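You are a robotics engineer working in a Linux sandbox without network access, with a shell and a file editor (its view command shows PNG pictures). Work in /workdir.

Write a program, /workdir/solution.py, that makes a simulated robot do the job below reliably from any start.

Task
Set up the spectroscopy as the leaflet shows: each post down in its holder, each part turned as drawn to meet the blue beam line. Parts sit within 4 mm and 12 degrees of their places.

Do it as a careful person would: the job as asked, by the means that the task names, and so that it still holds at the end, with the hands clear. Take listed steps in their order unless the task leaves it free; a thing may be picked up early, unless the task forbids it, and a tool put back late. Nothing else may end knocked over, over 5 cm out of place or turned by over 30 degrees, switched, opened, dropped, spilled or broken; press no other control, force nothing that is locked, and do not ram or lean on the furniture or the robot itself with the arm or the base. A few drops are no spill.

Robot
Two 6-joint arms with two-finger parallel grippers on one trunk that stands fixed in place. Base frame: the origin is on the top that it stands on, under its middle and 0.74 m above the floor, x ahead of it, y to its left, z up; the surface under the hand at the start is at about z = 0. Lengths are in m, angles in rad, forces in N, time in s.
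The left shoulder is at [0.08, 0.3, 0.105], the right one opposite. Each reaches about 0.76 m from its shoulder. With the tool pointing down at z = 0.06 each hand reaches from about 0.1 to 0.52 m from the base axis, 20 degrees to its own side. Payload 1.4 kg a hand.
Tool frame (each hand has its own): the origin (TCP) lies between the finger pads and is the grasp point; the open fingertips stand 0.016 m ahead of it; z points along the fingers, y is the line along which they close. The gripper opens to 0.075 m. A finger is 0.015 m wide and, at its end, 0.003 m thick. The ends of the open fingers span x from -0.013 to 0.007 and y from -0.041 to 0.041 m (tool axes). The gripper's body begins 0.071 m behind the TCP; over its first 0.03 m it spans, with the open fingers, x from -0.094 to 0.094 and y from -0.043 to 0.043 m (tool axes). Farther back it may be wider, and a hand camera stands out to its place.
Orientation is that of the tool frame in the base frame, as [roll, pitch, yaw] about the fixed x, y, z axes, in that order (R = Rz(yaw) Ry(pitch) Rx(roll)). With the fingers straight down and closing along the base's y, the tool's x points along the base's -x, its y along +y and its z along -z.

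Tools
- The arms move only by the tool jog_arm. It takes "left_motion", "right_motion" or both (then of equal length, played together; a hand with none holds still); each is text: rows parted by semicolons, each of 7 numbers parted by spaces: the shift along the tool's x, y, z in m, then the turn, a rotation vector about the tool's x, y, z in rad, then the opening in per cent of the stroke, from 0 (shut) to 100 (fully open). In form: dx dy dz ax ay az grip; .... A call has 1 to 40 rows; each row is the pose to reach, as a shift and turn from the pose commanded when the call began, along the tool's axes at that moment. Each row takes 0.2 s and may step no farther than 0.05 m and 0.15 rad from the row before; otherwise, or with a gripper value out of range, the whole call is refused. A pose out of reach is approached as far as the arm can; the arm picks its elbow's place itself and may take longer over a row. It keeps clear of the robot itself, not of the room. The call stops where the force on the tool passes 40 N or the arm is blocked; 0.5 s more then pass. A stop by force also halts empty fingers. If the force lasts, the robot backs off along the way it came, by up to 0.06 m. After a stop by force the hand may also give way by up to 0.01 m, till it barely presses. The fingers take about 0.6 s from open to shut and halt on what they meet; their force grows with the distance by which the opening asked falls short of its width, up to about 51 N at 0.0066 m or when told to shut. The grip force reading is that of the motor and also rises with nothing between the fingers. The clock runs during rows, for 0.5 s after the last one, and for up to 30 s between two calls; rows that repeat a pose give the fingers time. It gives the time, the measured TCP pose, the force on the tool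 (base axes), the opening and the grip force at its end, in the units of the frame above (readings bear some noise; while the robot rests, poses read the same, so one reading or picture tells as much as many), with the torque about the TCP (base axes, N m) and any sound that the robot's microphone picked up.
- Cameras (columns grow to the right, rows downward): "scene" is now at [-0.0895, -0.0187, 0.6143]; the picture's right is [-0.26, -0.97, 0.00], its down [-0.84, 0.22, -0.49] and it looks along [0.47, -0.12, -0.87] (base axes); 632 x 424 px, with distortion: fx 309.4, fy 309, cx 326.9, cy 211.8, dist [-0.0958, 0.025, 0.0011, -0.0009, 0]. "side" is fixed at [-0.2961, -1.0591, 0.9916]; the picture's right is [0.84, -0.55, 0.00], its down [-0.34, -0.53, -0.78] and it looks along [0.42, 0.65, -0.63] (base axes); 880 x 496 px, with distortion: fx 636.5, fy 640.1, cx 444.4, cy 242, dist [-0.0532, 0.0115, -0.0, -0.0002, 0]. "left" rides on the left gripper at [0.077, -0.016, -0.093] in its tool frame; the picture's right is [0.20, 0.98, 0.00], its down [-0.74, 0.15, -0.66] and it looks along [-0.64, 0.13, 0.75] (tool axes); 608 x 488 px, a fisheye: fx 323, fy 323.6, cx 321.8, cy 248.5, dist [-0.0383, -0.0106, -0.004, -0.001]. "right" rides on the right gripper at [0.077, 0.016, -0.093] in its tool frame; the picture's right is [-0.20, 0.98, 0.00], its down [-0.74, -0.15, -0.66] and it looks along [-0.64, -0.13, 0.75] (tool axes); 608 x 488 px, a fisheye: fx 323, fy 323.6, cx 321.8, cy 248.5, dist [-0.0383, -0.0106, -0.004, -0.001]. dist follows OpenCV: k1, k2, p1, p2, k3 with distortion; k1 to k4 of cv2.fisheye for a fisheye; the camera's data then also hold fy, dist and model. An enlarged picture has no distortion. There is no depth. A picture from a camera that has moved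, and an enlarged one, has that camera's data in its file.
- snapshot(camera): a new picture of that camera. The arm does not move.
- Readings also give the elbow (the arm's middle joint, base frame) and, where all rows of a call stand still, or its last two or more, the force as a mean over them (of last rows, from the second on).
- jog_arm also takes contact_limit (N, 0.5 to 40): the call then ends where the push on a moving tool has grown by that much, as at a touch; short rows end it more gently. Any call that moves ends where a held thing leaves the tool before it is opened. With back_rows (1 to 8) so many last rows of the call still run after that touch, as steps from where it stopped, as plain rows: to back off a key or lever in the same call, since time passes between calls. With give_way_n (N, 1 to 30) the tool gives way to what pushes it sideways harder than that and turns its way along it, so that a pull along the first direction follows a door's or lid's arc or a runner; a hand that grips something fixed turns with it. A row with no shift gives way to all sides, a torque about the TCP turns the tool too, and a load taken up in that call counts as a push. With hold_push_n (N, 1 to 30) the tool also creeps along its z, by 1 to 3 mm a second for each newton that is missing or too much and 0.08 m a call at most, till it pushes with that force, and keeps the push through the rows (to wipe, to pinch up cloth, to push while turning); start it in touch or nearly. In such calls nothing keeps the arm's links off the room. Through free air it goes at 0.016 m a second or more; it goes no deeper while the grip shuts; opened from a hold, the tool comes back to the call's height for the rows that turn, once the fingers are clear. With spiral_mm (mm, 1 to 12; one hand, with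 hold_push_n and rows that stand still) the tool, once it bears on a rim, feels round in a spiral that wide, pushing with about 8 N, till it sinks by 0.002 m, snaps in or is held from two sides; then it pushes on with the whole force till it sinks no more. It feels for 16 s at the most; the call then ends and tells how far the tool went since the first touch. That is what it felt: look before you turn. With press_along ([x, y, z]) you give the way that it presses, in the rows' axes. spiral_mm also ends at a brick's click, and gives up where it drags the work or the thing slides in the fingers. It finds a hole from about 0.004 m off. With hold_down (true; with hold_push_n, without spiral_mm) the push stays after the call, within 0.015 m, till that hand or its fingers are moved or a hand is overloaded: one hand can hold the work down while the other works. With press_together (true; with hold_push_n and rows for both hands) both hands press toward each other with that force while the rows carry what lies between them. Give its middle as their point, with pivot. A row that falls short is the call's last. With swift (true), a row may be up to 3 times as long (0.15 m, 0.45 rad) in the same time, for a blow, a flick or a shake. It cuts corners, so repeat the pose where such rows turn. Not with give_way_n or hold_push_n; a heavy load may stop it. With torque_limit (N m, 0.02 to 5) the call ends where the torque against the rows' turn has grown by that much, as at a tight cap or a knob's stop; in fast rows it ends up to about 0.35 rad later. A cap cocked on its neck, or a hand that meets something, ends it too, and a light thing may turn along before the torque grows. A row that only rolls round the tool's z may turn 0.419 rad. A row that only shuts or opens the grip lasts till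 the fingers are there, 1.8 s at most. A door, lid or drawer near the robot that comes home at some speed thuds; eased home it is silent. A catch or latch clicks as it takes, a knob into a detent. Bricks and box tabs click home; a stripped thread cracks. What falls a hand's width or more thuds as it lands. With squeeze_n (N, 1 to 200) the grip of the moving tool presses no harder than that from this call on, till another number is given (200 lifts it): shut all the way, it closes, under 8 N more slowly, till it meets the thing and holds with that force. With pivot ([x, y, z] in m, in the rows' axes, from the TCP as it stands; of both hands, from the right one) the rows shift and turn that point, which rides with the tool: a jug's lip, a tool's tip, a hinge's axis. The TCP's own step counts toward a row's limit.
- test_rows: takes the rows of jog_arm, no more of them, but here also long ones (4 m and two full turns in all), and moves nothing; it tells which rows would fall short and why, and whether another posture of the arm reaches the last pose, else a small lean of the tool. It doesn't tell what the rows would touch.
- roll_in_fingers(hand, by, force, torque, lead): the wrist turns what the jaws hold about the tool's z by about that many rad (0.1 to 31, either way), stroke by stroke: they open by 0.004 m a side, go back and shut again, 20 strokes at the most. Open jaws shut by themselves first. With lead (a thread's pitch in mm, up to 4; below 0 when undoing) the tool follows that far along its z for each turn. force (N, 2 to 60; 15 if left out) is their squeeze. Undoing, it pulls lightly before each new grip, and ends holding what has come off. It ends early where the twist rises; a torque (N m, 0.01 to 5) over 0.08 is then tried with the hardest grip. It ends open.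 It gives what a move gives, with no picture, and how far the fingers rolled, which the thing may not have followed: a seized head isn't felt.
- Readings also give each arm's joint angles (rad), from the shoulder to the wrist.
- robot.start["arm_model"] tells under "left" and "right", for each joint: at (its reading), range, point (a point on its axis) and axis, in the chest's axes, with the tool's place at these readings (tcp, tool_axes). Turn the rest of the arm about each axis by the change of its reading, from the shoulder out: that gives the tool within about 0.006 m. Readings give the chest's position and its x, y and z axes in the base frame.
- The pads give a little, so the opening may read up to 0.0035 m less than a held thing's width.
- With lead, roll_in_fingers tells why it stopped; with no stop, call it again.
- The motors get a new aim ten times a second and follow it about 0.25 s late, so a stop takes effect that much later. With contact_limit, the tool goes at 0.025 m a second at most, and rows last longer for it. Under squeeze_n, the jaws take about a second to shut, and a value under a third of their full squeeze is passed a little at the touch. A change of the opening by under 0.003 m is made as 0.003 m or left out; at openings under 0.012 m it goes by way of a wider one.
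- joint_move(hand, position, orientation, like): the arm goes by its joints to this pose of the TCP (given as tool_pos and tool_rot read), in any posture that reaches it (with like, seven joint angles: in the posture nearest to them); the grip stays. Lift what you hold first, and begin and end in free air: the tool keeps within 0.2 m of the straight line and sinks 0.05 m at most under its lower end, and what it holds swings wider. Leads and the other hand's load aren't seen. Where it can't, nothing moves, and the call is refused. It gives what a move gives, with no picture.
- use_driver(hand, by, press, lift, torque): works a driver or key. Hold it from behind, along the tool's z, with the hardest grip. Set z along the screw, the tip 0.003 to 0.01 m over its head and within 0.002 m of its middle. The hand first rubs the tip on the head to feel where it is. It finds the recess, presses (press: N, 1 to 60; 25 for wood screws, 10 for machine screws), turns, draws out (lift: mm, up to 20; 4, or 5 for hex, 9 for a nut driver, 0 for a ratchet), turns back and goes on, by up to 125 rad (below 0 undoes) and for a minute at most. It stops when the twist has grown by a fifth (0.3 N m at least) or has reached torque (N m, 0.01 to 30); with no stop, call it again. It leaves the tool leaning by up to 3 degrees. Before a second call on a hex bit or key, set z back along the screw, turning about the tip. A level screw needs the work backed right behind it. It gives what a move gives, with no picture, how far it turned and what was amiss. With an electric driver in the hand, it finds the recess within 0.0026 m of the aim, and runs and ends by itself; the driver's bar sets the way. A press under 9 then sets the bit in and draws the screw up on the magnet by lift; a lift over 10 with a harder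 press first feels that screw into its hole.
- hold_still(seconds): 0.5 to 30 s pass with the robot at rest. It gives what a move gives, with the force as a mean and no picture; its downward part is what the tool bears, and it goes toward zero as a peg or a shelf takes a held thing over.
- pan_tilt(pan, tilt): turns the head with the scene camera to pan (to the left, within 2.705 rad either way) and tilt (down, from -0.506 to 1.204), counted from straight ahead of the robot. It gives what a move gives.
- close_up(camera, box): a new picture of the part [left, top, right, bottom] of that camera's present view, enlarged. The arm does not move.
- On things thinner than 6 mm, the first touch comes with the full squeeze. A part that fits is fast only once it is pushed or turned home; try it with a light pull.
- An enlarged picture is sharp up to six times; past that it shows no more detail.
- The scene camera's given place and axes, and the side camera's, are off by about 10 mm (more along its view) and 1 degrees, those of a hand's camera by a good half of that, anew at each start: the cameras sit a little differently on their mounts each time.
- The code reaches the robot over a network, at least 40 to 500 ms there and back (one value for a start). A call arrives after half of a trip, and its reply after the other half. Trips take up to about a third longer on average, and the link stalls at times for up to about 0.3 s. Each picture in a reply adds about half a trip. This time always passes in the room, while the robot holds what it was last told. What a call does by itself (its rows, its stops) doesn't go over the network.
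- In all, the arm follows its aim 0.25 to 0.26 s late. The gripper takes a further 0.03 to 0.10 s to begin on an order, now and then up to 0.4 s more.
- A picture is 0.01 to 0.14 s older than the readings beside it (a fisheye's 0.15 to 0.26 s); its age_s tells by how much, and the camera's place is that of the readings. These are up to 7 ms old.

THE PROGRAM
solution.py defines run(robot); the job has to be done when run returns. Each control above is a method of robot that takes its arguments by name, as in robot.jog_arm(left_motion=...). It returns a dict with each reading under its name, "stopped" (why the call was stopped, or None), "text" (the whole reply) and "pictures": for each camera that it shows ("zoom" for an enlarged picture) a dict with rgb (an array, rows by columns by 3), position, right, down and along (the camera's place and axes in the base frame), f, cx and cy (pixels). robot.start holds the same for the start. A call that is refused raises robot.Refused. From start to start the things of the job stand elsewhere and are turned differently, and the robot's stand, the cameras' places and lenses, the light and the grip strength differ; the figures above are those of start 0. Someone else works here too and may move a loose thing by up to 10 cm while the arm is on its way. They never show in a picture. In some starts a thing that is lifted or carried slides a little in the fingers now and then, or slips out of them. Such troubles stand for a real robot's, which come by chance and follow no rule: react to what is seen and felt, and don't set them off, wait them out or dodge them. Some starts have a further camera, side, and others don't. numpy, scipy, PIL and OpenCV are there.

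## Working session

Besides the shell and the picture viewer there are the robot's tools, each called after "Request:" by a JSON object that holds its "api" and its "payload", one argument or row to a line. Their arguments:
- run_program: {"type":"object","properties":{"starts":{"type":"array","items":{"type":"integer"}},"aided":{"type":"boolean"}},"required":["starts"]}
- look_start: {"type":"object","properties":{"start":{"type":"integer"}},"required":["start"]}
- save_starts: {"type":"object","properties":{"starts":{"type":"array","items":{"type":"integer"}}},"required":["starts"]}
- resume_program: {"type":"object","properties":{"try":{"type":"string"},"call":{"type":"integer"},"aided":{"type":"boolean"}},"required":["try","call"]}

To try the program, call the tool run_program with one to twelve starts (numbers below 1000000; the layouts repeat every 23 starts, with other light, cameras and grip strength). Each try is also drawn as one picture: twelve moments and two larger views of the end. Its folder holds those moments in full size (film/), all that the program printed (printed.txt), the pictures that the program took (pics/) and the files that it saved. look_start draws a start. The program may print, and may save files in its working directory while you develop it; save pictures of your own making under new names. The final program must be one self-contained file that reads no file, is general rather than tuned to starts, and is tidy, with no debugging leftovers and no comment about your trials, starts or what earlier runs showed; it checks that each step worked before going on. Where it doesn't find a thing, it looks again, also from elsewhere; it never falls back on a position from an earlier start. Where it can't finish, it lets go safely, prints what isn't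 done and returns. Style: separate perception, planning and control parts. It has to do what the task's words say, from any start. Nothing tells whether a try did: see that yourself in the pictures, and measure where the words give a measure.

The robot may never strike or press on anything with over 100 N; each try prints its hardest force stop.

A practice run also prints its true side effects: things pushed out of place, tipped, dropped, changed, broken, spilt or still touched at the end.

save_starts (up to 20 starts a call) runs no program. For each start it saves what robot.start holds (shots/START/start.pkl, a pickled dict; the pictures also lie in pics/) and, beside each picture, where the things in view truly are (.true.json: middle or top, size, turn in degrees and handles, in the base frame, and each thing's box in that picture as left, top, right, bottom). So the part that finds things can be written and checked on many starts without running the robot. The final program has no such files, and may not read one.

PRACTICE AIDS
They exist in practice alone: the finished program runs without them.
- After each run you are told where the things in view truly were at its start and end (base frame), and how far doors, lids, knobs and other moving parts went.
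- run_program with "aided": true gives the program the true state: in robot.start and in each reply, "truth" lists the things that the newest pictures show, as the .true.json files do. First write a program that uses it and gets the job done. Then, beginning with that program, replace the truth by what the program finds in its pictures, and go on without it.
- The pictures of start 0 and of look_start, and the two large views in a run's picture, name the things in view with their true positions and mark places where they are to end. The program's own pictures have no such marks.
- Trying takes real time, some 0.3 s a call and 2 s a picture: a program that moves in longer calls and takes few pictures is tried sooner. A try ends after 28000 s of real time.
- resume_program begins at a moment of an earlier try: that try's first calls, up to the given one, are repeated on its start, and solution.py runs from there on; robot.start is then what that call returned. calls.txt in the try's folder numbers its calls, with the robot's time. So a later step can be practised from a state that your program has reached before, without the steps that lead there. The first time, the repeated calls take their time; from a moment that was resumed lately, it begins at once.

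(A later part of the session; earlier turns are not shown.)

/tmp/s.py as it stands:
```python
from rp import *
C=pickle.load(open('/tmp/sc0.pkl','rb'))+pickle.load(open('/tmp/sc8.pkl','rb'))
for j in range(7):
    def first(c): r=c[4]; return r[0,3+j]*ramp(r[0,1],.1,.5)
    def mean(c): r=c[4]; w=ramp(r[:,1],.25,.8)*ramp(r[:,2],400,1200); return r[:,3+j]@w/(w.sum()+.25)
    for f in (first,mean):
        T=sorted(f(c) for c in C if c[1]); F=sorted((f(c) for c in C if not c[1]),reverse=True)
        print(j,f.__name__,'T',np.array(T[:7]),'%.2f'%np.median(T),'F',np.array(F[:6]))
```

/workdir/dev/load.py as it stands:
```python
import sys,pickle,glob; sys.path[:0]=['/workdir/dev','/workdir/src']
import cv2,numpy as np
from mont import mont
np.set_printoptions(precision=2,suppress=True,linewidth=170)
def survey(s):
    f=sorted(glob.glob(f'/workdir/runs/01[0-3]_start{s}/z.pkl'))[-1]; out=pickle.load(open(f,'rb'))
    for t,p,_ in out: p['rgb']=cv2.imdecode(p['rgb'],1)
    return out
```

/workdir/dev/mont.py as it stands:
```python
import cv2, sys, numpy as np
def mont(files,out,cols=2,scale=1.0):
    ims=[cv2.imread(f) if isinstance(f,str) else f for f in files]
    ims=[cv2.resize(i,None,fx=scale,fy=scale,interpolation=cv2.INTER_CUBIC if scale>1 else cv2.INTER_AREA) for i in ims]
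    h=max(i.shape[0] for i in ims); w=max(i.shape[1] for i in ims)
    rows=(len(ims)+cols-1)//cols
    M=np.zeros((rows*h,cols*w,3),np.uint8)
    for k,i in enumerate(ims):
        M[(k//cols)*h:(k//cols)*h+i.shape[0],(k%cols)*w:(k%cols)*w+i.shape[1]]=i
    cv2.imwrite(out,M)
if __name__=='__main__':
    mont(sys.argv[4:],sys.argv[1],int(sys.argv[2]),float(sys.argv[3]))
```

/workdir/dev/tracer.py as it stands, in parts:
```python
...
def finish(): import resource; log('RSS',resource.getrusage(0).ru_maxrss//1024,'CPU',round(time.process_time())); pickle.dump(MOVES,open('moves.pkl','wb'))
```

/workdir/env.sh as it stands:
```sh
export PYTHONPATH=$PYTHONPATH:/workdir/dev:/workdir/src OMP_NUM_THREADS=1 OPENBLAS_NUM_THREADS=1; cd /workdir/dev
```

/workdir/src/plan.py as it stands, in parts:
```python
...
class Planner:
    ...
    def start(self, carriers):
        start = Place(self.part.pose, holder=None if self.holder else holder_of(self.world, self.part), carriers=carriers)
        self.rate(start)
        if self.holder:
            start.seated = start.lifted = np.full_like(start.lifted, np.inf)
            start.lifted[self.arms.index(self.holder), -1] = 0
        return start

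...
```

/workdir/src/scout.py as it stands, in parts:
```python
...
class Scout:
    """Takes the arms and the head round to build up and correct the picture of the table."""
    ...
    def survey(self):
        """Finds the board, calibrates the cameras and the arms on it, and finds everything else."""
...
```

```bash
cd /workdir; awk '/PLAN cube table/{f=1} /PLAN back/{f=0} f' runs/019_start49/log.txt | sed -n '11,36p;168,200p' | cut -c1-130; . env.sh; PAD=1.6 python vw.py 019_start49 18 19 20 21 39 40
```

```text
[ 236  262]  closed cube table width 31.5 of 32.0 [-0.1 -0.2  0. ] [ 0.2 -0.1  0. ]
[ 239  265]    mv l 12 d 29.9 err [-2.5 -0.7 -4.3] [-0.4  0.7 -0.1] F [ 0.9 -0.4 -1.1] w 31.5   
[ 240  265]   inhand 0.51 0.51 [ 0.3  0.2 -1.1] [ 0.3 -0.1 -0.1] v018_held
[ 247  272]    mv l 27 d 360.8 err [ 2.6  0.6 -1. ] [ 0.8 -0.3  0.3] F [-1.8  1.3 -2. ] w 31.5   
[ 248  272]   dots [-1.   0.5  0.4] [ 0.   0.3 -0. ]
[ 249  272]   inhand 0.40 0.40 [ 0.  -0.1  0. ] [0.1 0.1 0. ] v019_held
[ 249  272]   holders True [26 19 20 27]
[ 251  275]    mv l 10 d 7.0 err [ 0.1 -0.2  0.3] [ 0.   0.  -0.3] F [-0.1  0.8 -1.7] w 31.5   
[ 252  275]   dots [ 0.6  0.5 -0. ] [-0.  -0.   0.2]
[ 252  275]   inhand 0.45 0.45 [-0.  0.  0.] [-0. -0.  0.] v020_held
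[ 252  275]   holders True [27 18 19 17]
[ 254  278]    mv l 8 d 0.8 err [-0.2  1.3 -1.8] [0.2 0.2 0.1] F [ 2.7 -2.4  0.9] w 31.5   
[ 256  280]    mv l 8 d 2.2 err [-0.3 -0.1 -0.2] [0.  0.1 0.1] F [-0.2 -0.1 -1.3] w 31.5   
[ 259  282]    mv l 10 d 13.3 err [ 0.4 -0.5 11.2] [-1.1 -0.9 -0.4] F [0.  1.3 3. ] w 31.5   
[ 259  282]  down to 20.0 [ 1.5 -1.9 31. ] [-1.1 -0.9 -0.4] F [0.  1.3 3. ]
[ 262  285]    mv l 10 d 13.7 err [ 1.2 -0.4  2.4] [-0.5 -0.3  0. ] F [ 0.9 -1.7 -0.4] w 31.5   
[ 263  285]   dots [ 0.1  0.2 -0.2] [0.1 0.  0.1]
[ 263  285]   inhand 0.44 0.44 [ 0.   0.  -0.1] [-0.   0.1  0. ] v021_held
[ 263  285]   holders True [25 27 19 18]
[ 265  288]    mv l 8 d 2.7 err [-0.6 -0.2  0.4] [-0.  -0.   0.1] F [-0.1 -0.2 -1.4] w 31.5   
[ 267  290]    mv l 8 d 0.7 err [-0.2  0.3 -0. ] [ 0.1  0.1 -0.2] F [-0.2 -0.3 -0.1] w 31.5   
[ 270  292]    mv l 10 d 13.5 err [-0.4 -0.2 11. ] [-0.9 -0.6 -0.3] F [-0.3 -0.8  4.7] w 31.5   
[ 270  292]  down to 20.0 [-2.4 -1.1 30.8] [-0.9 -0.6 -0.3] F [-0.3 -0.8  4.7]
[ 273  295]    mv l 11 d 14.5 err [-0.4 -1.1 -1.1] [ 0.  -0.1 -0. ] F [-1.   0.4 -0.8] w 31.5   
[ 273  295]   dots [-0.7 -0.8  0.1] [-0.1  0.1 -0.2]
[ 274  295]   inhand 0.44 0.44 [-0.   0.1  0. ] [-0. -0.  0.] v022_held
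[ 454  461]  down to 20.0 [-3.   1.6 30.8] [-1.1 -0.8 -0.2] F [ 0.2 -0.4  4.8]
[ 457  464]    mv l 12 d 21.7 err [ 0.3 -0.   1. ] [-0.1 -0.1  0. ] F [ 1.9 -2.7  0.1] w 31.1   
[ 457  464] PRINT the cube table did not go in
[ 457  464] PLAN cube table 3.1 L w32 lean 15/15 goal
[ 459  467]    mv l 8 d 1.2 err [-0.3 -0.9 -0.5] [-0.1  0.1 -0. ] F [-1.3  0.1 -1.6] w 31.1   
[ 460  467]   dots [-0.4  0.5  0.1] [ 0.   0.2 -0. ]
[ 460  467]   inhand 0.45 0.45 [ 0.  0. -0.] [-0.1  0.1  0. ] v039_held
[ 460  467]   holders True [26 26 20 21]
[ 462  470]    mv l 10 d 7.0 err [-0.3  1.1 -0.3] [0.2 0.  0. ] F [ 0.  -0.6  0. ] w 31.1   
[ 463  470]   dots [-0.1 -0.1  0.2] [0.1 0.  0.1]
[ 464  470]   inhand 0.41 0.41 [-0.1 -0.   0.1] [ 0.1 -0.  -0.1] v040_held
[ 464  470]   holders True [27 19 18 22]
[ 466  472]    mv l 8 d 0.9 err [0.6 0.1 0.4] [ 0.1 -0.1  0.2] F [-0.3 -0.4 -0.4] w 31.1   
[ 468  475]    mv l 8 d 0.7 err [-0.3 -0.8  0.1] [-0.   0.2 -0.3] F [-1.7  2.1 -2. ] w 31.1   
[ 470  477]    mv l 8 d 0.9 err [0.5 0.2 0.2] [-0.1 -0.1  0.2] F [ 0.4  0.  -1. ] w 31.1   
[ 472  479]    mv l 10 d 13.7 err [ 0.  -0.3  2. ] [-0.2 -0.2  0. ] F [ 0.3 -0.8 -0.9] w 31.1   
[ 472  479]  down to 20.0 [ 0.2 -0.5 21.9] [-0.2 -0.2  0. ] F [ 0.3 -0.8 -0.9]
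[ 476  482]    mv l 12 d 22.5 err [0.2 0.1 8.3] [-0.5 -0.5 -0.1] F [ 1.4 -0.9  2.2] w 31.1   
[ 476  482]  down to -2.5 [ 0.8 -0.6  5.6] [-0.5 -0.5 -0.2] F [ 1.4 -0.9  2.2]
[ 478  484]    mv l 7 d 3.0 err [ 0.3  0.2 11.1] [-0.6 -0.7 -0.2] F [ 1.5 -1.4  3.3] w 31.1   
[ 478  484]  down to -5.5 [ 1.1 -0.6  5.4] [-0.6 -0.7 -0.3] F [ 1.5 -1.4  3.3]
[ 481  486]    mv l 7 d 3.0 err [ 0.   0.2 13.4] [-0.9 -1.  -0.3] F [ 1.3 -0.3  3.8] w 31.1   
[ 481  486]  down to -8.5 [ 1.1 -1.   4.6] [-0.9 -1.  -0.3] F [ 1.3 -0.3  3.8]
[ 482  487]    mv l 1 d 13.4 err [0.2 0.6 1.4] [ 0.  -0.  -0.1] F [ 0.5 -1.2 -3.8] w 31.1   
[ 483  488]    mv l 2 d 0.0 err [0.2 0.5 1.4] [ 0.  -0.  -0.1] F [ 0.4 -0.3 -2.4] w 44.4   
[ 484  491]    mv l 13 d 39.2 err [ 1.3 -0.6  2.4] [-0.3 -0.4 -0.1] F [ 1.6 -1.   1.2] w 44.4   
[ 485  491]   dots [-0.2 -0.   0.1] [-0.1 -0.1  0. ]
[ 485  491]   holders True [29 19 19 19]
[ 486  491]   update cube table 0.60 sight 0.82 [0.5 0.1 1.5] [ 0.3  0.1 -0.1] at [308.6  39.   62.2] v041_cubetable
[ 486  491] step cube table True
```

View /workdir/pics/a.png

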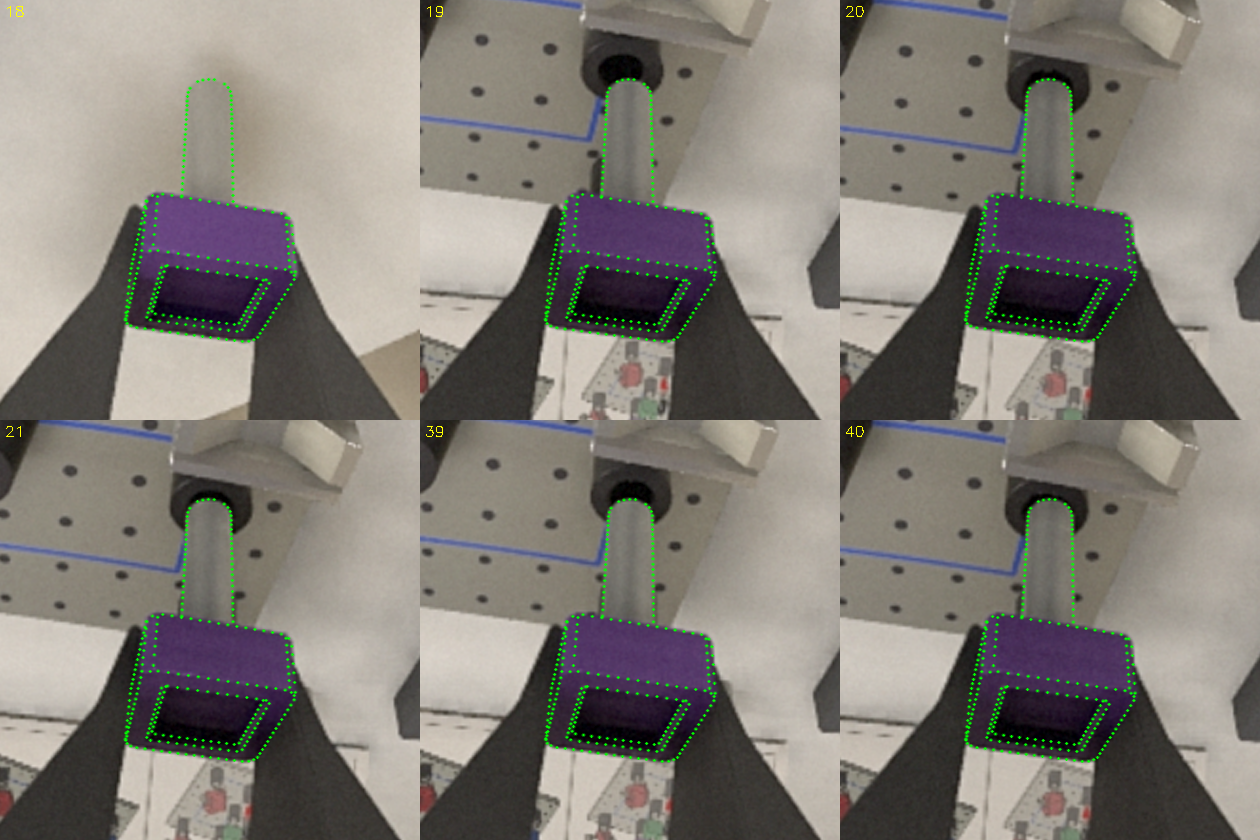

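```bash
cd /workdir; for r in 013_start3 019_start49 019_start51 019_start53; do echo == $r; grep "PLAN\| down to" runs/$r/log.txt | awk '/PLAN/{if(line)print line; line=$4" "$5" "$6" "$7" "$8" "$9" "$10" "$11":"; n=0; next} {n++; if(n<=4){s=$0; sub(/^.*down to /,"",s); sub(/\] \[.*$/,"]",s); line=line" "s}} END{print line}' | sed 's/  */ /g' | grep "20.0" | cut -c1-190; done
```

```text
== 013_start3
== 019_start49
PLAN end mirror 10.0 L w50 lean 29/60: 20.0 [ 0.6 0.3 20.6] -2.5 [1.1 0.1 1.6]
PLAN cradle 3.3 L w36 lean 0/0 goal: 20.0 [-1.3 0.2 20.5] -2.5 [-1.3 -0.5 3.6] -5.5 [-0.7 -0.1 3.3] -8.5 [-0.8 -0.8 3.3]
PLAN cube table 3.3 L w32 lean 14/15: 20.0 [ 1.5 -1.9 31. ] 20.0 [-2.4 -1.1 30.8] 20.0 [ 3.6 -1.2 30.8] 20.0 [-0.7 -2.9 30.9]
PLAN cube table 3.1 L w32 lean 15/15: 20.0 [ 0.2 -0.5 21.9] -2.5 [ 0.8 -0.6 5.6] -5.5 [ 1.1 -0.6 5.4] -8.5 [ 1.1 -1. 4.6]
PLAN back mirror 9.1 R w50 lean 29/60: 20.0 [ 0.6 0.5 19.1] -2.5 [0.2 1.3 2.2]
PLAN front mirror 10.1 R w50 lean 29/60: 20.0 [ 1.7 0.8 23.4] -2.5 [2.1 1. 3.3] -5.5 [2.6 0.3 1.6]
PLAN detector 3.3 R w36 lean 15/15 goal: 20.0 [-0.1 0.7 22.2] -2.5 [0.9 1.2 1.5]
PLAN iris 3.8 R w10 lean 14/15 goal: 20.0 [ 1. 1.1 20.2] -2.5 [1.3 1.9 2.8]
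PLAN waveplate 3.8 L w15 lean 29/30 goal: 20.0 [ 0.3 -0.6 22.5] -2.5 [-0.2 -1. 4. ] -5.5 [-0.7 -2.2 3.5] -8.5 [-0. -1.8 3.4]
PLAN collimator 4.0 L w34 lean 14/15 goal: 20.0 [-1.9 -0.7 23.4] -2.5 [-0.7 -0.7 5.6] -5.5 [-0.5 -0.5 1.2]
== 019_start51
PLAN cradle 3.9 L w36 lean 15/15 goal: 20.0 [-0.6 -0.1 20.9] -2.5 [-0.1 -0.6 2.3]
PLAN cube table 3.4 L w32 lean 15/15: 20.0 [ 0.1 -0.4 20.7] -2.5 [ 0.3 -0.6 1.2]
PLAN back mirror 8.2 R w50 lean 29/60: 20.0 [-1. 0.1 20.1] -2.5 [-1.8 0.5 1.9]
front mirror 10.8 L w50 lean 29/60 H7,: 20.0 [ 2.8 0.9 29. ] 20.0 [ 8.1 -3. 31.3] 20.0 [ 2.8 -1.8 30.7] 20.0 [ 5.2 1.4 30.5]
front mirror 3.3 L w40 lean 14/15 goal: 20.0 [-0.5 0. 20.7] -2.5 [ 0. -0.2 2.9]
detector 3.4 R w36 lean 14/15 goal : 20.0 [-0.3 0.6 20.2] -2.5 [-0.5 2.1 7.3] -5.5 [-1. 2.8 7.2] -8.5 [-0.5 3.3 4.9]
iris 3.8 R w10 lean 30/30 goal : 20.0 [-1.6 1.3 21.9] -2.5 [0.1 1. 1.1]
waveplate 3.4 L w15 lean 14/15 goal : 20.0 [ 0.6 -0.5 22. ] -2.5 [ 0.4 -0.7 1.6]
collimator 5.2 L w11 lean 29/30 goal : 20.0 [-0.4 -1.6 20.7] -2.5 [-0.6 -1.8 1.1]
== 019_start53
PLAN end mirror 9.6 R w50 lean 44/45: 20.0 [-0.9 -0.3 17.7] -2.5 [-0.6 -0.2 1.7]
PLAN end mirror 3.4 L w44 lean 0/0: 20.0 [ 0.7 -0.3 20.5] -2.5 [ 0.8 -0.2 2.4]
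PLAN cube table 3.2 L w32 lean 0/0: 20.0 [ 0.8 -0.2 21.7] -2.5 [ 0.9 -0.5 0.7]
PLAN back mirror 11.1 R w50 lean 44/45: 20.0 [-1.5 0.1 21.7] -2.5 [-1.3 0.1 1.5]
PLAN detector 3.3 L w36 lean 14/15 goal: 20.0 [-0.6 -0.3 21.1] -2.5 [ 1.7 -0.7 2.8]
PLAN iris 3.3 L w10 lean 15/15 goal: 20.0 [-0.3 -1. 27.5] -2.5 [ 5.5 -0.9 0.2]
PLAN waveplate 3.7 L w15 lean 15/15 goal: 20.0 [ 1.7 -0.3 21. ] -2.5 [4.9 0.5 2.5]
PLAN collimator 4.3 L w34 lean 0/0 goal: 20.0 [ 0.2 -0.7 20.3] -2.5 [ 0.3 -1. -0. ]
```

```bash
cd /workdir; cat dev/exp_survey.py dev/load.py dev/ed.py
```

```text
import os; os.environ['OMP_NUM_THREADS']=os.environ['OPENBLAS_NUM_THREADS']='1'; os.environ['STANDPOINTS']='1'
import sys; sys.path[:0]=['/workdir/dev','/workdir/src']
import tracer, job, numpy as np, pickle
def run(robot):
    s=job.Scout(robot)
    try:
        s.survey()
        extra=[]
        for arm in sorted(s.arms,key=lambda arm:-np.abs(arm.q-job.PARK).max()):
            for x,out in ((0.12, 0.0), (0.1, 0.2), (0.45, 0.15), (0.48, -0.15)):
                spot=arm.chain.base + (x, out * np.sign(arm.chain.base[1]), 0.03)
                extra.append((arm.side,spot,[s.hand_standpoint(arm,v) for v in s.tour(arm,spot,(0.2,0.3),2)]))
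                tracer.log('spot',spot,len(extra[-1][2]))
        pickle.dump([(a,p,[([tracer.packed(v) for v in vs],[b if not isinstance(b,job.Thing) else (1 if b.shape is job.FINGERS[1] else -1,b.pose) for b in bs]) for vs,bs in sp]) for a,p,sp in extra],open('extra.pkl','wb'))
        pickle.dump({k:v for k,v in robot.start.items() if k!='pictures'},open('start.pkl','wb'))
    finally: tracer.finish()
import sys,pickle,glob; sys.path[:0]=['/workdir/dev','/workdir/src']
import cv2,numpy as np
from mont import mont
np.set_printoptions(precision=2,suppress=True,linewidth=170)
def survey(s):
    f=sorted(glob.glob(f'/workdir/runs/01[0-3]_start{s}/z.pkl'))[-1]; out=pickle.load(open(f,'rb'))
    for t,p,_ in out: p['rgb']=cv2.imdecode(p['rgb'],1)
    return out
def sub(f,a,b):
    f='/workdir/src/%s.py'%f if '/' not in f else f
    s=open(f).read(); assert s.count(a)==1,(f,s.count(a),a); open(f,'w').write(s.replace(a,b,1))
```

```bash
cd /workdir; cat > dev/exp_survey0.py <<'E'
import os; os.environ['OMP_NUM_THREADS']=os.environ['OPENBLAS_NUM_THREADS']='1'
import sys; sys.path[:0]=['/workdir/dev','/workdir/src']
import tracer, job, numpy as np, pickle
def run(robot):
    pickle.dump({k:v for k,v in robot.start.items() if k!='pictures'},open('start.pkl','wb'))
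    s=job.Scout(robot)
    try: s.survey()
    finally: tracer.finish()
E
cp dev/exp_survey0.py solution.py
```

```text
(no output)
```

Request:
{"api": "run_program", "payload": {
  "starts": [4,11,13,14,15,16]
}}

```text
start 4: the program ran to its end; ended at 214 s after 101 calls; force stops 0; side effects: none; picture: runs/020_start4/film.png
truly, at the start (base frame, m): spectroscopy breadboard middle [0.333, 0.228, 0.028], turned -95.0 degrees; cell cradle middle [0.489, 0.568, 0.036], turned 151.0 degrees; red mirror middle [0.113, 0.521, 0.022], turned -49.0 degrees; cube table middle [0.382, 0.451, 0.035], turned -167.0 degrees; red mirror middle [0.365, 0.024, 0.053], turned 99.0 degrees; green detector middle [0.39, -0.142, 0.053], turned -121.0 degrees; blue collimator middle [0.183, 0.451, 0.046], turned -137.0 degrees; gold waveplate middle [0.291, 0.652, 0.048], turned 9.0 degrees; black iris middle [0.485, 0.187, 0.051], turned -90.0 degrees; red mirror middle [0.131, -0.027, 0.022], turned -119.0 degrees; polarising cube middle [0.167, 0.116, 0.01], turned 15.0 degrees; vapour cell middle [0.527, -0.028, 0.013], turned 72.0 degrees; heater jacket middle [0.425, -0.241, 0.016], turned -96.0 degrees; spectroscopy leaflet middle [0.62, 0.262, 0.133], turned -91.0 degrees; optics stand middle [0.375, 0.535, 0.013], turned -90.0 degrees; optics stand middle [0.407, -0.017, 0.013], turned -90.0 degrees
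truly, at the end (base frame, m): spectroscopy breadboard middle [0.333, 0.228, 0.028], turned -95.0 degrees; cell cradle middle [0.489, 0.568, 0.036], turned 151.0 degrees; red mirror middle [0.113, 0.521, 0.022], turned -49.0 degrees; cube table middle [0.382, 0.451, 0.035], turned -167.0 degrees; red mirror middle [0.365, 0.024, 0.053], turned 99.0 degrees; green detector middle [0.39, -0.142, 0.053], turned -121.0 degrees; blue collimator middle [0.183, 0.451, 0.046], turned -137.0 degrees; gold waveplate middle [0.291, 0.652, 0.048], turned 9.0 degrees; black iris middle [0.485, 0.187, 0.051], turned -90.0 degrees; red mirror middle [0.131, -0.027, 0.022], turned -119.0 degrees; polarising cube middle [0.167, 0.116, 0.01], turned 15.0 degrees; vapour cell middle [0.527, -0.028, 0.013], turned 72.0 degrees; heater jacket middle [0.425, -0.241, 0.016], turned -96.0 degrees; optics stand middle [0.375, 0.535, 0.013], turned -90.0 degrees

start 11: the program ran to its end; ended at 158 s after 81 calls; force stops 0; side effects: none; picture: runs/020_start11/film.png
truly, at the start (base frame, m): spectroscopy breadboard middle [0.296, -0.033, 0.028], turned -3.0 degrees; cell cradle middle [0.168, 0.238, 0.036], turned 36.0 degrees; red mirror middle [0.189, 0.35, 0.022], turned 169.0 degrees; cube table middle [0.397, 0.347, 0.035], turned 166.0 degrees; red mirror middle [0.19, -0.241, 0.022], turned 103.0 degrees; green detector middle [0.476, -0.196, 0.053], turned 58.0 degrees; blue collimator middle [0.571, 0.272, 0.046], turned -67.0 degrees; gold waveplate middle [0.332, 0.13, 0.048], turned 179.0 degrees; black iris middle [0.174, -0.327, 0.051], turned 173.0 degrees; red mirror middle [0.197, -0.46, 0.022], turned 4.0 degrees; polarising cube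 middle [0.534, -0.433, 0.01], turned -9.0 degrees; vapour cell middle [0.36, -0.563, 0.013], turned 96.0 degrees; heater jacket middle [0.366, -0.431, 0.016], turned -15.0 degrees; optics stand middle [0.375, 0.235, 0.013], turned -90.0 degrees; cell rest middle [0.29, -0.325, 0.007], turned -90.0 degrees; optics stand middle [0.408, -0.317, 0.013], turned -90.0 degrees
truly, at the end (base frame, m): spectroscopy breadboard middle [0.296, -0.033, 0.028], turned -3.0 degrees; cell cradle middle [0.168, 0.238, 0.036], turned 36.0 degrees; red mirror middle [0.189, 0.35, 0.022], turned 169.0 degrees; cube table middle [0.397, 0.347, 0.035], turned 166.0 degrees; red mirror middle [0.19, -0.241, 0.022], turned 103.0 degrees; green detector middle [0.476, -0.196, 0.053], turned 58.0 degrees; blue collimator middle [0.571, 0.272, 0.046], turned -67.0 degrees; gold waveplate middle [0.332, 0.13, 0.048], turned 179.0 degrees; black iris middle [0.174, -0.327, 0.051], turned 173.0 degrees; red mirror middle [0.197, -0.46, 0.022], turned 4.0 degrees; polarising cube middle [0.534, -0.433, 0.01], turned -9.0 degrees; vapour cell middle [0.36, -0.563, 0.013], turned 96.0 degrees; heater jacket middle [0.366, -0.431, 0.016], turned -15.0 degrees; optics stand middle [0.375, 0.235, 0.013], turned -90.0 degrees; cell rest middle [0.29, -0.325, 0.007], turned -90.0 degrees; optics stand middle [0.408, -0.317, 0.013], turned -90.0 degrees

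start 13: the program ran to its end; ended at 171 s after 93 calls; force stops 0; side effects: none; picture: runs/020_start13/film.png
truly, at the start (base frame, m): spectroscopy breadboard middle [0.31, -0.243, 0.028], turned -92.0 degrees; cell cradle middle [0.204, 0.074, 0.036], turned 127.0 degrees; red mirror middle [0.478, 0.182, 0.022], turned 94.0 degrees; cube table middle [0.49, 0.076, 0.035], turned 145.0 degrees; red mirror middle [0.161, -0.575, 0.022], turned -3.0 degrees; green detector middle [0.55, -0.637, 0.053], turned 15.0 degrees; blue collimator middle [0.083, -0.104, 0.046], turned -100.0 degrees; gold waveplate middle [0.437, -0.053, 0.048], turned 104.0 degrees; black iris middle [0.151, -0.413, 0.051], turned -33.0 degrees; red mirror middle [0.334, -0.383, 0.046], turned -179.0 degrees; polarising cube middle [0.301, -0.639, 0.01], turned -2.0 degrees; vapour cell middle [0.516, -0.549, 0.013], turned 94.0 degrees; heater jacket middle [0.381, -0.672, 0.016], turned -30.0 degrees; spectroscopy leaflet middle [0.611, -0.201, 0.133], turned -95.0 degrees; optics stand middle [0.408, -0.517, 0.013], turned -90.0 degrees; optics stand middle [0.375, 0.035, 0.013], turned -90.0 degrees
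truly, at the end (base frame, m): spectroscopy breadboard middle [0.31, -0.243, 0.028], turned -92.0 degrees; cell cradle middle [0.204, 0.074, 0.036], turned 127.0 degrees; red mirror middle [0.478, 0.182, 0.022], turned 94.0 degrees; cube table middle [0.49, 0.076, 0.035], turned 145.0 degrees; red mirror middle [0.161, -0.575, 0.022], turned -3.0 degrees; green detector middle [0.55, -0.637, 0.053], turned 15.0 degrees; blue collimator middle [0.083, -0.104, 0.046], turned -100.0 degrees; gold waveplate middle [0.437, -0.053, 0.048], turned 104.0 degrees; black iris middle [0.151, -0.413, 0.051], turned -33.0 degrees; red mirror middle [0.334, -0.383, 0.046], turned -179.0 degrees; polarising cube middle [0.301, -0.639, 0.01], turned -2.0 degrees; vapour cell middle [0.516, -0.549, 0.013], turned 94.0 degrees; heater jacket middle [0.381, -0.672, 0.016], turned -30.0 degrees; cell rest middle [0.29, -0.525, 0.007], turned -90.0 degrees; optics stand middle [0.408, -0.517, 0.013], turned -90.0 degrees

start 14: the program ran to its end; ended at 162 s after 75 calls; force stops 0; side effects: none; picture: runs/020_start14/film.png
truly, at the start (base frame, m): spectroscopy breadboard middle [0.243, 0.077, 0.028], turned -91.0 degrees; cell cradle middle [0.214, 0.324, 0.036], turned -160.0 degrees; red mirror middle [0.592, 0.344, 0.022], turned -11.0 degrees; cube table middle [0.38, 0.488, 0.035], turned 96.0 degrees; red mirror middle [0.198, -0.253, 0.022], turned -30.0 degrees; green detector middle [0.324, -0.436, 0.053], turned 8.0 degrees; blue collimator middle [0.268, 0.459, 0.046], turned -103.0 degrees; gold waveplate middle [0.406, 0.158, 0.048], turned 106.0 degrees; black iris middle [0.433, -0.352, 0.051], turned 161.0 degrees; red mirror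 middle [0.54, -0.246, 0.026], turned 64.0 degrees; polarising cube middle [0.416, -0.066, 0.01], turned -3.0 degrees; vapour cell middle [0.434, 0.042, 0.013], turned 85.0 degrees; heater jacket middle [0.207, -0.131, 0.016], turned 150.0 degrees; optics stand middle [0.375, 0.335, 0.013], turned -90.0 degrees; optics stand middle [0.408, -0.217, 0.013], turned -90.0 degrees; cell rest middle [0.29, -0.225, 0.007], turned -90.0 degrees
truly, at the end (base frame, m): spectroscopy breadboard middle [0.243, 0.077, 0.028], turned -91.0 degrees; cell cradle middle [0.214, 0.324, 0.036], turned -160.0 degrees; red mirror middle [0.592, 0.344, 0.022], turned -11.0 degrees; cube table middle [0.38, 0.488, 0.035], turned 96.0 degrees; red mirror middle [0.198, -0.253, 0.022], turned -30.0 degrees; green detector middle [0.324, -0.436, 0.053], turned 8.0 degrees; blue collimator middle [0.268, 0.459, 0.046], turned -103.0 degrees; gold waveplate middle [0.406, 0.158, 0.048], turned 106.0 degrees; black iris middle [0.433, -0.352, 0.051], turned 161.0 degrees; red mirror middle [0.54, -0.246, 0.026], turned 64.0 degrees; polarising cube middle [0.416, -0.066, 0.01], turned -3.0 degrees; vapour cell middle [0.434, 0.042, 0.013], turned 85.0 degrees; heater jacket middle [0.207, -0.131, 0.016], turned 150.0 degrees; optics stand middle [0.375, 0.335, 0.013], turned -90.0 degrees; spectroscopy leaflet middle [0.609, 0.06, 0.133], turned -90.0 degrees; cell rest middle [0.29, -0.225, 0.007], turned -90.0 degrees

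start 15: the program ran to its end; ended at 127 s after 74 calls; force stops 0; side effects: none; picture: runs/020_start15/film.png
truly, at the start (base frame, m): spectroscopy breadboard middle [0.307, 0.077, 0.028], turned -91.0 degrees; cell cradle middle [0.451, 0.329, 0.04], turned -89.0 degrees; red mirror middle [0.344, 0.492, 0.022], turned -171.0 degrees; cube table middle [0.472, 0.194, 0.035], turned -92.0 degrees; red mirror middle [0.196, -0.252, 0.022], turned -170.0 degrees; green detector middle [0.204, -0.152, 0.053], turned -100.0 degrees; blue collimator middle [0.621, 0.373, 0.046], turned -49.0 degrees; gold waveplate middle [0.524, 0.332, 0.048], turned 168.0 degrees; black iris middle [0.303, -0.345, 0.051], turned 98.0 degrees; red mirror middle [0.194, -0.385, 0.022], turned 59.0 degrees; polarising cube middle [0.456, -0.078, 0.01], turned -81.0 degrees; vapour cell middle [0.296, -0.217, 0.02], turned -116.0 degrees; heater jacket middle [0.109, -0.127, 0.016], turned 38.0 degrees; optics stand middle [0.371, 0.328, 0.013], turned -89.0 degrees; optics stand middle [0.408, -0.217, 0.013], turned -90.0 degrees; cell rest middle [0.296, -0.217, 0.007], turned -116.0 degrees
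truly, at the end (base frame, m): spectroscopy breadboard middle [0.307, 0.077, 0.028], turned -91.0 degrees; cell cradle middle [0.451, 0.329, 0.04], turned -89.0 degrees; red mirror middle [0.344, 0.492, 0.022], turned -171.0 degrees; cube table middle [0.472, 0.194, 0.035], turned -92.0 degrees; red mirror middle [0.196, -0.252, 0.022], turned -170.0 degrees; green detector middle [0.204, -0.152, 0.053], turned -100.0 degrees; blue collimator middle [0.621, 0.373, 0.046], turned -49.0 degrees; gold waveplate middle [0.524, 0.332, 0.048], turned 168.0 degrees; black iris middle [0.303, -0.345, 0.051], turned 98.0 degrees; red mirror middle [0.194, -0.385, 0.022], turned 59.0 degrees; polarising cube middle [0.456, -0.078, 0.01], turned -81.0 degrees; vapour cell middle [0.296, -0.217, 0.02], turned -116.0 degrees; heater jacket middle [0.109, -0.127, 0.016], turned 38.0 degrees; optics stand middle [0.371, 0.328, 0.013], turned -89.0 degrees

start 16: the program ran to its end; ended at 199 s after 95 calls; force stops 0; side effects: none; picture: runs/020_start16/film.png
truly, at the start (base frame, m): spectroscopy breadboard middle [0.265, 0.141, 0.028], turned 177.0 degrees; cell cradle middle [0.188, 0.53, 0.036], turned -26.0 degrees; red mirror middle [0.54, 0.455, 0.022], turned -136.0 degrees; cube table middle [0.292, 0.616, 0.035], turned -160.0 degrees; red mirror middle [0.161, -0.069, 0.022], turned -66.0 degrees; green detector middle [0.419, -0.024, 0.053], turned 173.0 degrees; blue collimator middle [0.455, 0.517, 0.046], turned 91.0 degrees; gold waveplate middle [0.142, 0.358, 0.048], turned -57.0 degrees; black iris middle [0.264, -0.334, 0.051], turned 29.0 degrees; red mirror middle [0.292, -0.04, 0.022], turned 116.0 degrees; polarising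 cube middle [0.34, -0.22, 0.01], turned 28.0 degrees; vapour cell middle [0.471, 0.168, 0.013], turned 113.0 degrees; heater jacket middle [0.565, -0.161, 0.016], turned 97.0 degrees; optics stand middle [0.375, 0.435, 0.013], turned -90.0 degrees; optics stand middle [0.408, -0.117, 0.013], turned -90.0 degrees; cell rest middle [0.29, -0.125, 0.007], turned -90.0 degrees
truly, at the end (base frame, m): spectroscopy breadboard middle [0.265, 0.141, 0.028], turned 177.0 degrees; cell cradle middle [0.188, 0.53, 0.036], turned -26.0 degrees; red mirror middle [0.54, 0.455, 0.022], turned -136.0 degrees; cube table middle [0.292, 0.616, 0.035], turned -160.0 degrees; red mirror middle [0.161, -0.069, 0.022], turned -66.0 degrees; green detector middle [0.419, -0.024, 0.053], turned 173.0 degrees; blue collimator middle [0.455, 0.517, 0.046], turned 91.0 degrees; gold waveplate middle [0.142, 0.358, 0.048], turned -57.0 degrees; black iris middle [0.264, -0.334, 0.051], turned 29.0 degrees; red mirror middle [0.292, -0.04, 0.022], turned 116.0 degrees; polarising cube middle [0.34, -0.22, 0.01], turned 28.0 degrees; vapour cell middle [0.471, 0.168, 0.013], turned 113.0 degrees; heater jacket middle [0.565, -0.161, 0.016], turned 97.0 degrees; optics stand middle [0.375, 0.435, 0.013], turned -90.0 degrees; spectroscopy leaflet middle [0.613, 0.143, 0.133], turned -91.0 degrees
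```

Request:
{"api": "run_program", "payload": {
  "starts": [17,18,19,20,21,22]
}}

```text
start 17: the program ran to its end; ended at 137 s after 75 calls; force stops 0; side effects: none; picture: runs/021_start17/film.png
truly, at the start (base frame, m): spectroscopy breadboard middle [0.303, -0.183, 0.028], turned 6.0 degrees; cell cradle middle [0.174, -0.008, 0.036], turned -179.0 degrees; red mirror middle [0.342, 0.166, 0.022], turned -33.0 degrees; cube table middle [0.427, 0.155, 0.035], turned -70.0 degrees; red mirror middle [0.124, -0.491, 0.022], turned 25.0 degrees; green detector middle [0.16, -0.357, 0.053], turned -25.0 degrees; blue collimator middle [0.2, 0.128, 0.046], turned -28.0 degrees; gold waveplate middle [0.561, -0.067, 0.048], turned 62.0 degrees; black iris middle [0.23, -0.518, 0.051], turned 37.0 degrees; red mirror middle [0.256, -0.627, 0.022], turned 8.0 degrees; polarising cube middle [0.425, -0.657, 0.01], turned 68.0 degrees; vapour cell middle [0.299, -0.36, 0.013], turned 8.0 degrees; heater jacket middle [0.541, -0.619, 0.016], turned -169.0 degrees; spectroscopy leaflet middle [0.611, -0.328, 0.133], turned -95.0 degrees; optics stand middle [0.408, -0.517, 0.013], turned -90.0 degrees; cell rest middle [0.29, -0.525, 0.007], turned -90.0 degrees
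truly, at the end (base frame, m): spectroscopy breadboard middle [0.303, -0.183, 0.028], turned 6.0 degrees; cell cradle middle [0.174, -0.008, 0.036], turned -179.0 degrees; red mirror middle [0.342, 0.166, 0.022], turned -33.0 degrees; cube table middle [0.427, 0.155, 0.035], turned -70.0 degrees; red mirror middle [0.124, -0.491, 0.022], turned 25.0 degrees; green detector middle [0.16, -0.357, 0.053], turned -25.0 degrees; blue collimator middle [0.2, 0.128, 0.046], turned -28.0 degrees; gold waveplate middle [0.561, -0.067, 0.048], turned 62.0 degrees; black iris middle [0.23, -0.518, 0.051], turned 37.0 degrees; red mirror middle [0.256, -0.627, 0.022], turned 8.0 degrees; polarising cube middle [0.425, -0.657, 0.01], turned 68.0 degrees; vapour cell middle [0.299, -0.36, 0.013], turned 8.0 degrees; heater jacket middle [0.541, -0.619, 0.016], turned -169.0 degrees; cell rest middle [0.29, -0.525, 0.007], turned -90.0 degrees; optics stand middle [0.408, -0.517, 0.013], turned -90.0 degrees

start 18: the program ran to its end; ended at 247 s after 110 calls; force stops 0; side effects: none; picture: runs/021_start18/film.png
truly, at the start (base frame, m): spectroscopy breadboard middle [0.372, 0.256, 0.028], turned -90.0 degrees; cell cradle middle [0.588, 0.546, 0.036], turned 3.0 degrees; red mirror middle [0.435, 0.671, 0.022], turned -171.0 degrees; cube table middle [0.207, 0.178, 0.035], turned -153.0 degrees; red mirror middle [0.357, -0.144, 0.022], turned -50.0 degrees; green detector middle [0.443, 0.053, 0.053], turned -32.0 degrees; blue collimator middle [0.149, 0.573, 0.046], turned 81.0 degrees; gold waveplate middle [0.451, 0.452, 0.048], turned 130.0 degrees; black iris middle [0.292, 0.06, 0.051], turned 131.0 degrees; red mirror middle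 [0.119, 0.03, 0.022], turned -61.0 degrees; polarising cube middle [0.103, -0.107, 0.01], turned -138.0 degrees; vapour cell middle [0.28, -0.039, 0.02], turned -99.0 degrees; heater jacket middle [0.141, -0.229, 0.016], turned 147.0 degrees; spectroscopy leaflet middle [0.619, 0.288, 0.133], turned -91.0 degrees; optics stand middle [0.375, 0.535, 0.013], turned -90.0 degrees; optics stand middle [0.408, -0.017, 0.013], turned -90.0 degrees
truly, at the end (base frame, m): spectroscopy breadboard middle [0.372, 0.256, 0.028], turned -90.0 degrees; cell cradle middle [0.588, 0.546, 0.036], turned 3.0 degrees; red mirror middle [0.435, 0.671, 0.022], turned -171.0 degrees; cube table middle [0.207, 0.178, 0.035], turned -153.0 degrees; red mirror middle [0.357, -0.144, 0.022], turned -50.0 degrees; green detector middle [0.443, 0.053, 0.053], turned -32.0 degrees; blue collimator middle [0.149, 0.573, 0.046], turned 81.0 degrees; gold waveplate middle [0.451, 0.452, 0.048], turned 130.0 degrees; black iris middle [0.292, 0.06, 0.051], turned 131.0 degrees; red mirror middle [0.119, 0.03, 0.022], turned -61.0 degrees; polarising cube middle [0.103, -0.107, 0.01], turned -138.0 degrees; vapour cell middle [0.28, -0.039, 0.02], turned -99.0 degrees; heater jacket middle [0.141, -0.229, 0.016], turned 147.0 degrees; optics stand middle [0.375, 0.535, 0.013], turned -90.0 degrees; spectroscopy leaflet middle [0.619, 0.288, 0.133], turned -91.0 degrees

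start 19: the program ran to its end; ended at 122 s after 68 calls; force stops 0; side effects: none; picture: runs/021_start19/film.png
truly, at the start (base frame, m): spectroscopy breadboard middle [0.265, -0.086, 0.028], turned -89.0 degrees; cell cradle middle [0.405, 0.185, 0.04], turned -90.0 degrees; red mirror middle [0.519, 0.277, 0.022], turned 108.0 degrees; cube table middle [0.125, 0.115, 0.035], turned -164.0 degrees; red mirror middle [0.456, -0.518, 0.022], turned -114.0 degrees; green detector middle [0.094, -0.443, 0.053], turned -146.0 degrees; blue collimator middle [0.139, 0.201, 0.046], turned 105.0 degrees; gold waveplate middle [0.238, 0.315, 0.048], turned 52.0 degrees; black iris middle [0.226, -0.302, 0.051], turned 7.0 degrees; red mirror middle [0.4, -0.409, 0.053], turned -90.0 degrees; polarising cube middle [0.422, -0.27, 0.01], turned 51.0 degrees; vapour cell middle [0.173, -0.485, 0.013], turned 166.0 degrees; heater jacket middle [0.567, -0.288, 0.016], turned 124.0 degrees; optics stand middle [0.358, -0.368, 0.013], turned -90.0 degrees; optics stand middle [0.325, 0.185, 0.013], turned -90.0 degrees; cell rest middle [0.24, -0.375, 0.007], turned -90.0 degrees
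truly, at the end (base frame, m): spectroscopy breadboard middle [0.265, -0.086, 0.028], turned -89.0 degrees; cell cradle middle [0.405, 0.185, 0.04], turned -90.0 degrees; red mirror middle [0.519, 0.277, 0.022], turned 108.0 degrees; cube table middle [0.125, 0.115, 0.035], turned -164.0 degrees; red mirror middle [0.456, -0.518, 0.022], turned -114.0 degrees; green detector middle [0.094, -0.443, 0.053], turned -146.0 degrees; blue collimator middle [0.139, 0.201, 0.046], turned 105.0 degrees; gold waveplate middle [0.238, 0.315, 0.048], turned 52.0 degrees; black iris middle [0.226, -0.302, 0.051], turned 7.0 degrees; red mirror middle [0.4, -0.409, 0.053], turned -90.0 degrees; polarising cube middle [0.422, -0.27, 0.01], turned 51.0 degrees; vapour cell middle [0.173, -0.485, 0.013], turned 166.0 degrees; heater jacket middle [0.567, -0.288, 0.016], turned 124.0 degrees; optics stand middle [0.325, 0.185, 0.013], turned -90.0 degrees; spectroscopy leaflet middle [0.557, -0.014, 0.133], turned -87.0 degrees; cell rest middle [0.24, -0.375, 0.007], turned -90.0 degrees

start 20: the program ran to its end; ended at 156 s after 78 calls; force stops 0; side effects: none; picture: runs/021_start20/film.png
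truly, at the start (base frame, m): spectroscopy breadboard middle [0.304, 0.15, 0.028], turned -129.0 degrees; cell cradle middle [0.192, 0.482, 0.036], turned -74.0 degrees; red mirror middle [0.472, 0.481, 0.052], turned 4.0 degrees; cube table middle [0.644, 0.41, 0.035], turned 162.0 degrees; red mirror middle [0.391, -0.264, 0.022], turned 159.0 degrees; green detector middle [0.55, -0.123, 0.053], turned 1.0 degrees; blue collimator middle [0.312, 0.542, 0.046], turned 179.0 degrees; gold waveplate middle [0.182, 0.398, 0.048], turned -29.0 degrees; black iris middle [0.198, -0.282, 0.051], turned -88.0 degrees; red mirror middle [0.56, -0.247, 0.022], turned -20.0 degrees; polarising cube middle [0.126, -0.069, 0.01], turned 41.0 degrees; vapour cell middle [0.155, -0.179, 0.013], turned 140.0 degrees; heater jacket middle [0.305, -0.225, 0.016], turned 0.0 degrees; optics stand middle [0.408, -0.117, 0.013], turned -90.0 degrees; optics stand middle [0.375, 0.435, 0.013], turned -90.0 degrees; cell rest middle [0.29, -0.125, 0.007], turned -90.0 degrees
truly, at the end (base frame, m): spectroscopy breadboard middle [0.304, 0.15, 0.028], turned -129.0 degrees; cell cradle middle [0.192, 0.482, 0.036], turned -74.0 degrees; red mirror middle [0.472, 0.481, 0.052], turned 4.0 degrees; cube table middle [0.644, 0.41, 0.035], turned 162.0 degrees; red mirror middle [0.391, -0.264, 0.022], turned 159.0 degrees; green detector middle [0.55, -0.123, 0.053], turned 1.0 degrees; blue collimator middle [0.312, 0.542, 0.046], turned 179.0 degrees; gold waveplate middle [0.182, 0.398, 0.048], turned -29.0 degrees; black iris middle [0.198, -0.282, 0.051], turned -88.0 degrees; red mirror middle [0.56, -0.247, 0.022], turned -20.0 degrees; polarising cube middle [0.126, -0.069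, 0.01], turned 41.0 degrees; vapour cell middle [0.155, -0.179, 0.013], turned 140.0 degrees; heater jacket middle [0.305, -0.225, 0.016], turned 0.0 degrees; optics stand middle [0.375, 0.435, 0.013], turned -90.0 degrees

start 21: the program ran to its end; ended at 200 s after 88 calls; force stops 0; side effects: none; picture: runs/021_start21/film.png
truly, at the start (base frame, m): spectroscopy breadboard middle [0.253, -0.109, 0.028], turned -88.0 degrees; cell cradle middle [0.466, 0.242, 0.036], turned 94.0 degrees; red mirror middle [0.211, 0.363, 0.022], turned -153.0 degrees; cube table middle [0.042, 0.152, 0.035], turned -128.0 degrees; red mirror middle [0.397, -0.308, 0.053], turned -93.0 degrees; green detector middle [0.423, -0.528, 0.053], turned -86.0 degrees; blue collimator middle [0.322, 0.099, 0.046], turned -9.0 degrees; gold waveplate middle [0.084, -0.005, 0.048], turned 47.0 degrees; black iris middle [0.151, -0.376, 0.051], turned -90.0 degrees; red mirror middle [0.495, -0.352, 0.022], turned 136.0 degrees; polarising cube middle [0.36, -0.495, 0.01], turned -28.0 degrees; vapour cell middle [0.258, -0.492, 0.013], turned -91.0 degrees; heater jacket middle [0.175, -0.456, 0.016], turned -60.0 degrees; optics stand middle [0.325, 0.185, 0.013], turned -90.0 degrees; cell rest middle [0.24, -0.375, 0.007], turned -90.0 degrees; optics stand middle [0.352, -0.349, 0.013], turned -93.0 degrees
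truly, at the end (base frame, m): spectroscopy breadboard middle [0.253, -0.109, 0.028], turned -88.0 degrees; cell cradle middle [0.466, 0.242, 0.036], turned 94.0 degrees; red mirror middle [0.211, 0.363, 0.022], turned -153.0 degrees; cube table middle [0.042, 0.152, 0.035], turned -128.0 degrees; red mirror middle [0.397, -0.308, 0.053], turned -93.0 degrees; green detector middle [0.423, -0.528, 0.053], turned -86.0 degrees; blue collimator middle [0.322, 0.099, 0.046], turned -9.0 degrees; gold waveplate middle [0.084, -0.005, 0.048], turned 47.0 degrees; black iris middle [0.151, -0.376, 0.051], turned -90.0 degrees; red mirror middle [0.495, -0.352, 0.022], turned 136.0 degrees; polarising cube middle [0.36, -0.495, 0.01], turned -28.0 degrees; vapour cell middle [0.258, -0.492, 0.013], turned -91.0 degrees; heater jacket middle [0.175, -0.456, 0.016], turned -60.0 degrees; cell rest middle [0.24, -0.375, 0.007], turned -90.0 degrees; optics stand middle [0.352, -0.349, 0.013], turned -93.0 degrees; optics stand middle [0.325, 0.185, 0.013], turned -90.0 degrees

start 22: the program crashed; ended at 427 s after 168 calls; force stops 0; side effects: none; picture: runs/021_start22/film.png
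truly, at the start (base frame, m): spectroscopy breadboard middle [0.257, 0.019, 0.028], turned 1.0 degrees; cell cradle middle [0.304, 0.379, 0.036], turned 44.0 degrees; red mirror middle [0.167, 0.221, 0.022], turned 149.0 degrees; cube table middle [0.37, 0.19, 0.039], turned -90.0 degrees; red mirror middle [0.571, -0.39, 0.022], turned 111.0 degrees; green detector middle [0.147, -0.227, 0.053], turned -15.0 degrees; blue collimator middle [0.398, 0.389, 0.046], turned 174.0 degrees; gold waveplate middle [0.386, 0.334, 0.048], turned -26.0 degrees; black iris middle [0.101, -0.174, 0.051], turned -102.0 degrees; red mirror middle [0.41, -0.167, 0.022], turned -173.0 degrees; polarising cube middle [0.543, -0.311, 0.01], turned -104.0 degrees; vapour cell middle [0.234, -0.41, 0.013], turned 175.0 degrees; heater jacket middle [0.363, -0.436, 0.016], turned -22.0 degrees; optics stand middle [0.375, 0.235, 0.013], turned -90.0 degrees; cell rest middle [0.29, -0.325, 0.007], turned -90.0 degrees; optics stand middle [0.408, -0.317, 0.013], turned -90.0 degrees
truly, at the end (base frame, m): spectroscopy breadboard middle [0.257, 0.019, 0.028], turned 1.0 degrees; cell cradle middle [0.304, 0.379, 0.036], turned 44.0 degrees; red mirror middle [0.167, 0.221, 0.022], turned 149.0 degrees; cube table middle [0.37, 0.19, 0.039], turned -90.0 degrees; red mirror middle [0.571, -0.39, 0.022], turned 111.0 degrees; green detector middle [0.147, -0.227, 0.053], turned -15.0 degrees; blue collimator middle [0.398, 0.389, 0.046], turned 174.0 degrees; gold waveplate middle [0.386, 0.334, 0.048], turned -26.0 degrees; black iris middle [0.101, -0.174, 0.051], turned -102.0 degrees; red mirror middle [0.41, -0.167, 0.022], turned -173.0 degrees; polarising cube middle [0.543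, -0.311, 0.01], turned -104.0 degrees; vapour cell middle [0.234, -0.41, 0.013], turned 175.0 degrees; heater jacket middle [0.363, -0.436, 0.016], turned -22.0 degrees; cell rest middle [0.29, -0.325, 0.007], turned -90.0 degrees; optics stand middle [0.408, -0.317, 0.013], turned -90.0 degrees; optics stand middle [0.375, 0.235, 0.013], turned -90.0 degrees
Traceback (most recent call last):
  File "solution.py", line 7, in run
    try: s.survey()
         ~~~~~~~~^^
  File "/workdir/src/scout.py", line 105, in survey
    self.search(standpoints)
    ~~~~~~~~~~~^^^^^^^^^^^^^
  File "/workdir/src/scout.py", line 158, in search
    hints += find_missing(world, fresh, standpoints, thoroughness, area_round(spot, reach, world.area))
             ~~~~~~~~~~~~^^^^^^^^^^^^^^^^^^^^^^^^^^^^^^^^^^^^^^^^^^^^^^^^^^^^^^^^^^^^^^^^^^^^^^^^^^^^^^
  File "/workdir/src/world.py", line 250, in find_missing
    finds = search_parts(world, views, kind, count, blockers, area, thoroughness)[:count + 2]
            ~~~~~~~~~~~~^^^^^^^^^^^^^^^^^^^^^^^^^^^^^^^^^^^^^^^^^^^^^^^^^^^^^^^^^
  File "/workdir/src/world.py", line 184, in search_parts
    guesses = guesses_in(views, kind.shape, kind.paint, turns, area, 3 * MM, world.leaflet, kind.symmetries,
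  File "/workdir/src/world.py", line 80, in guesses_in
    numbers, guesses = best_views(views, spots + height * Z, shape.radius + 7 * grain), []
                                         ~~~~~~^~~~~~~~~~~~
ValueError: operands could not be broadcast together with shapes (0,) (3,)
```

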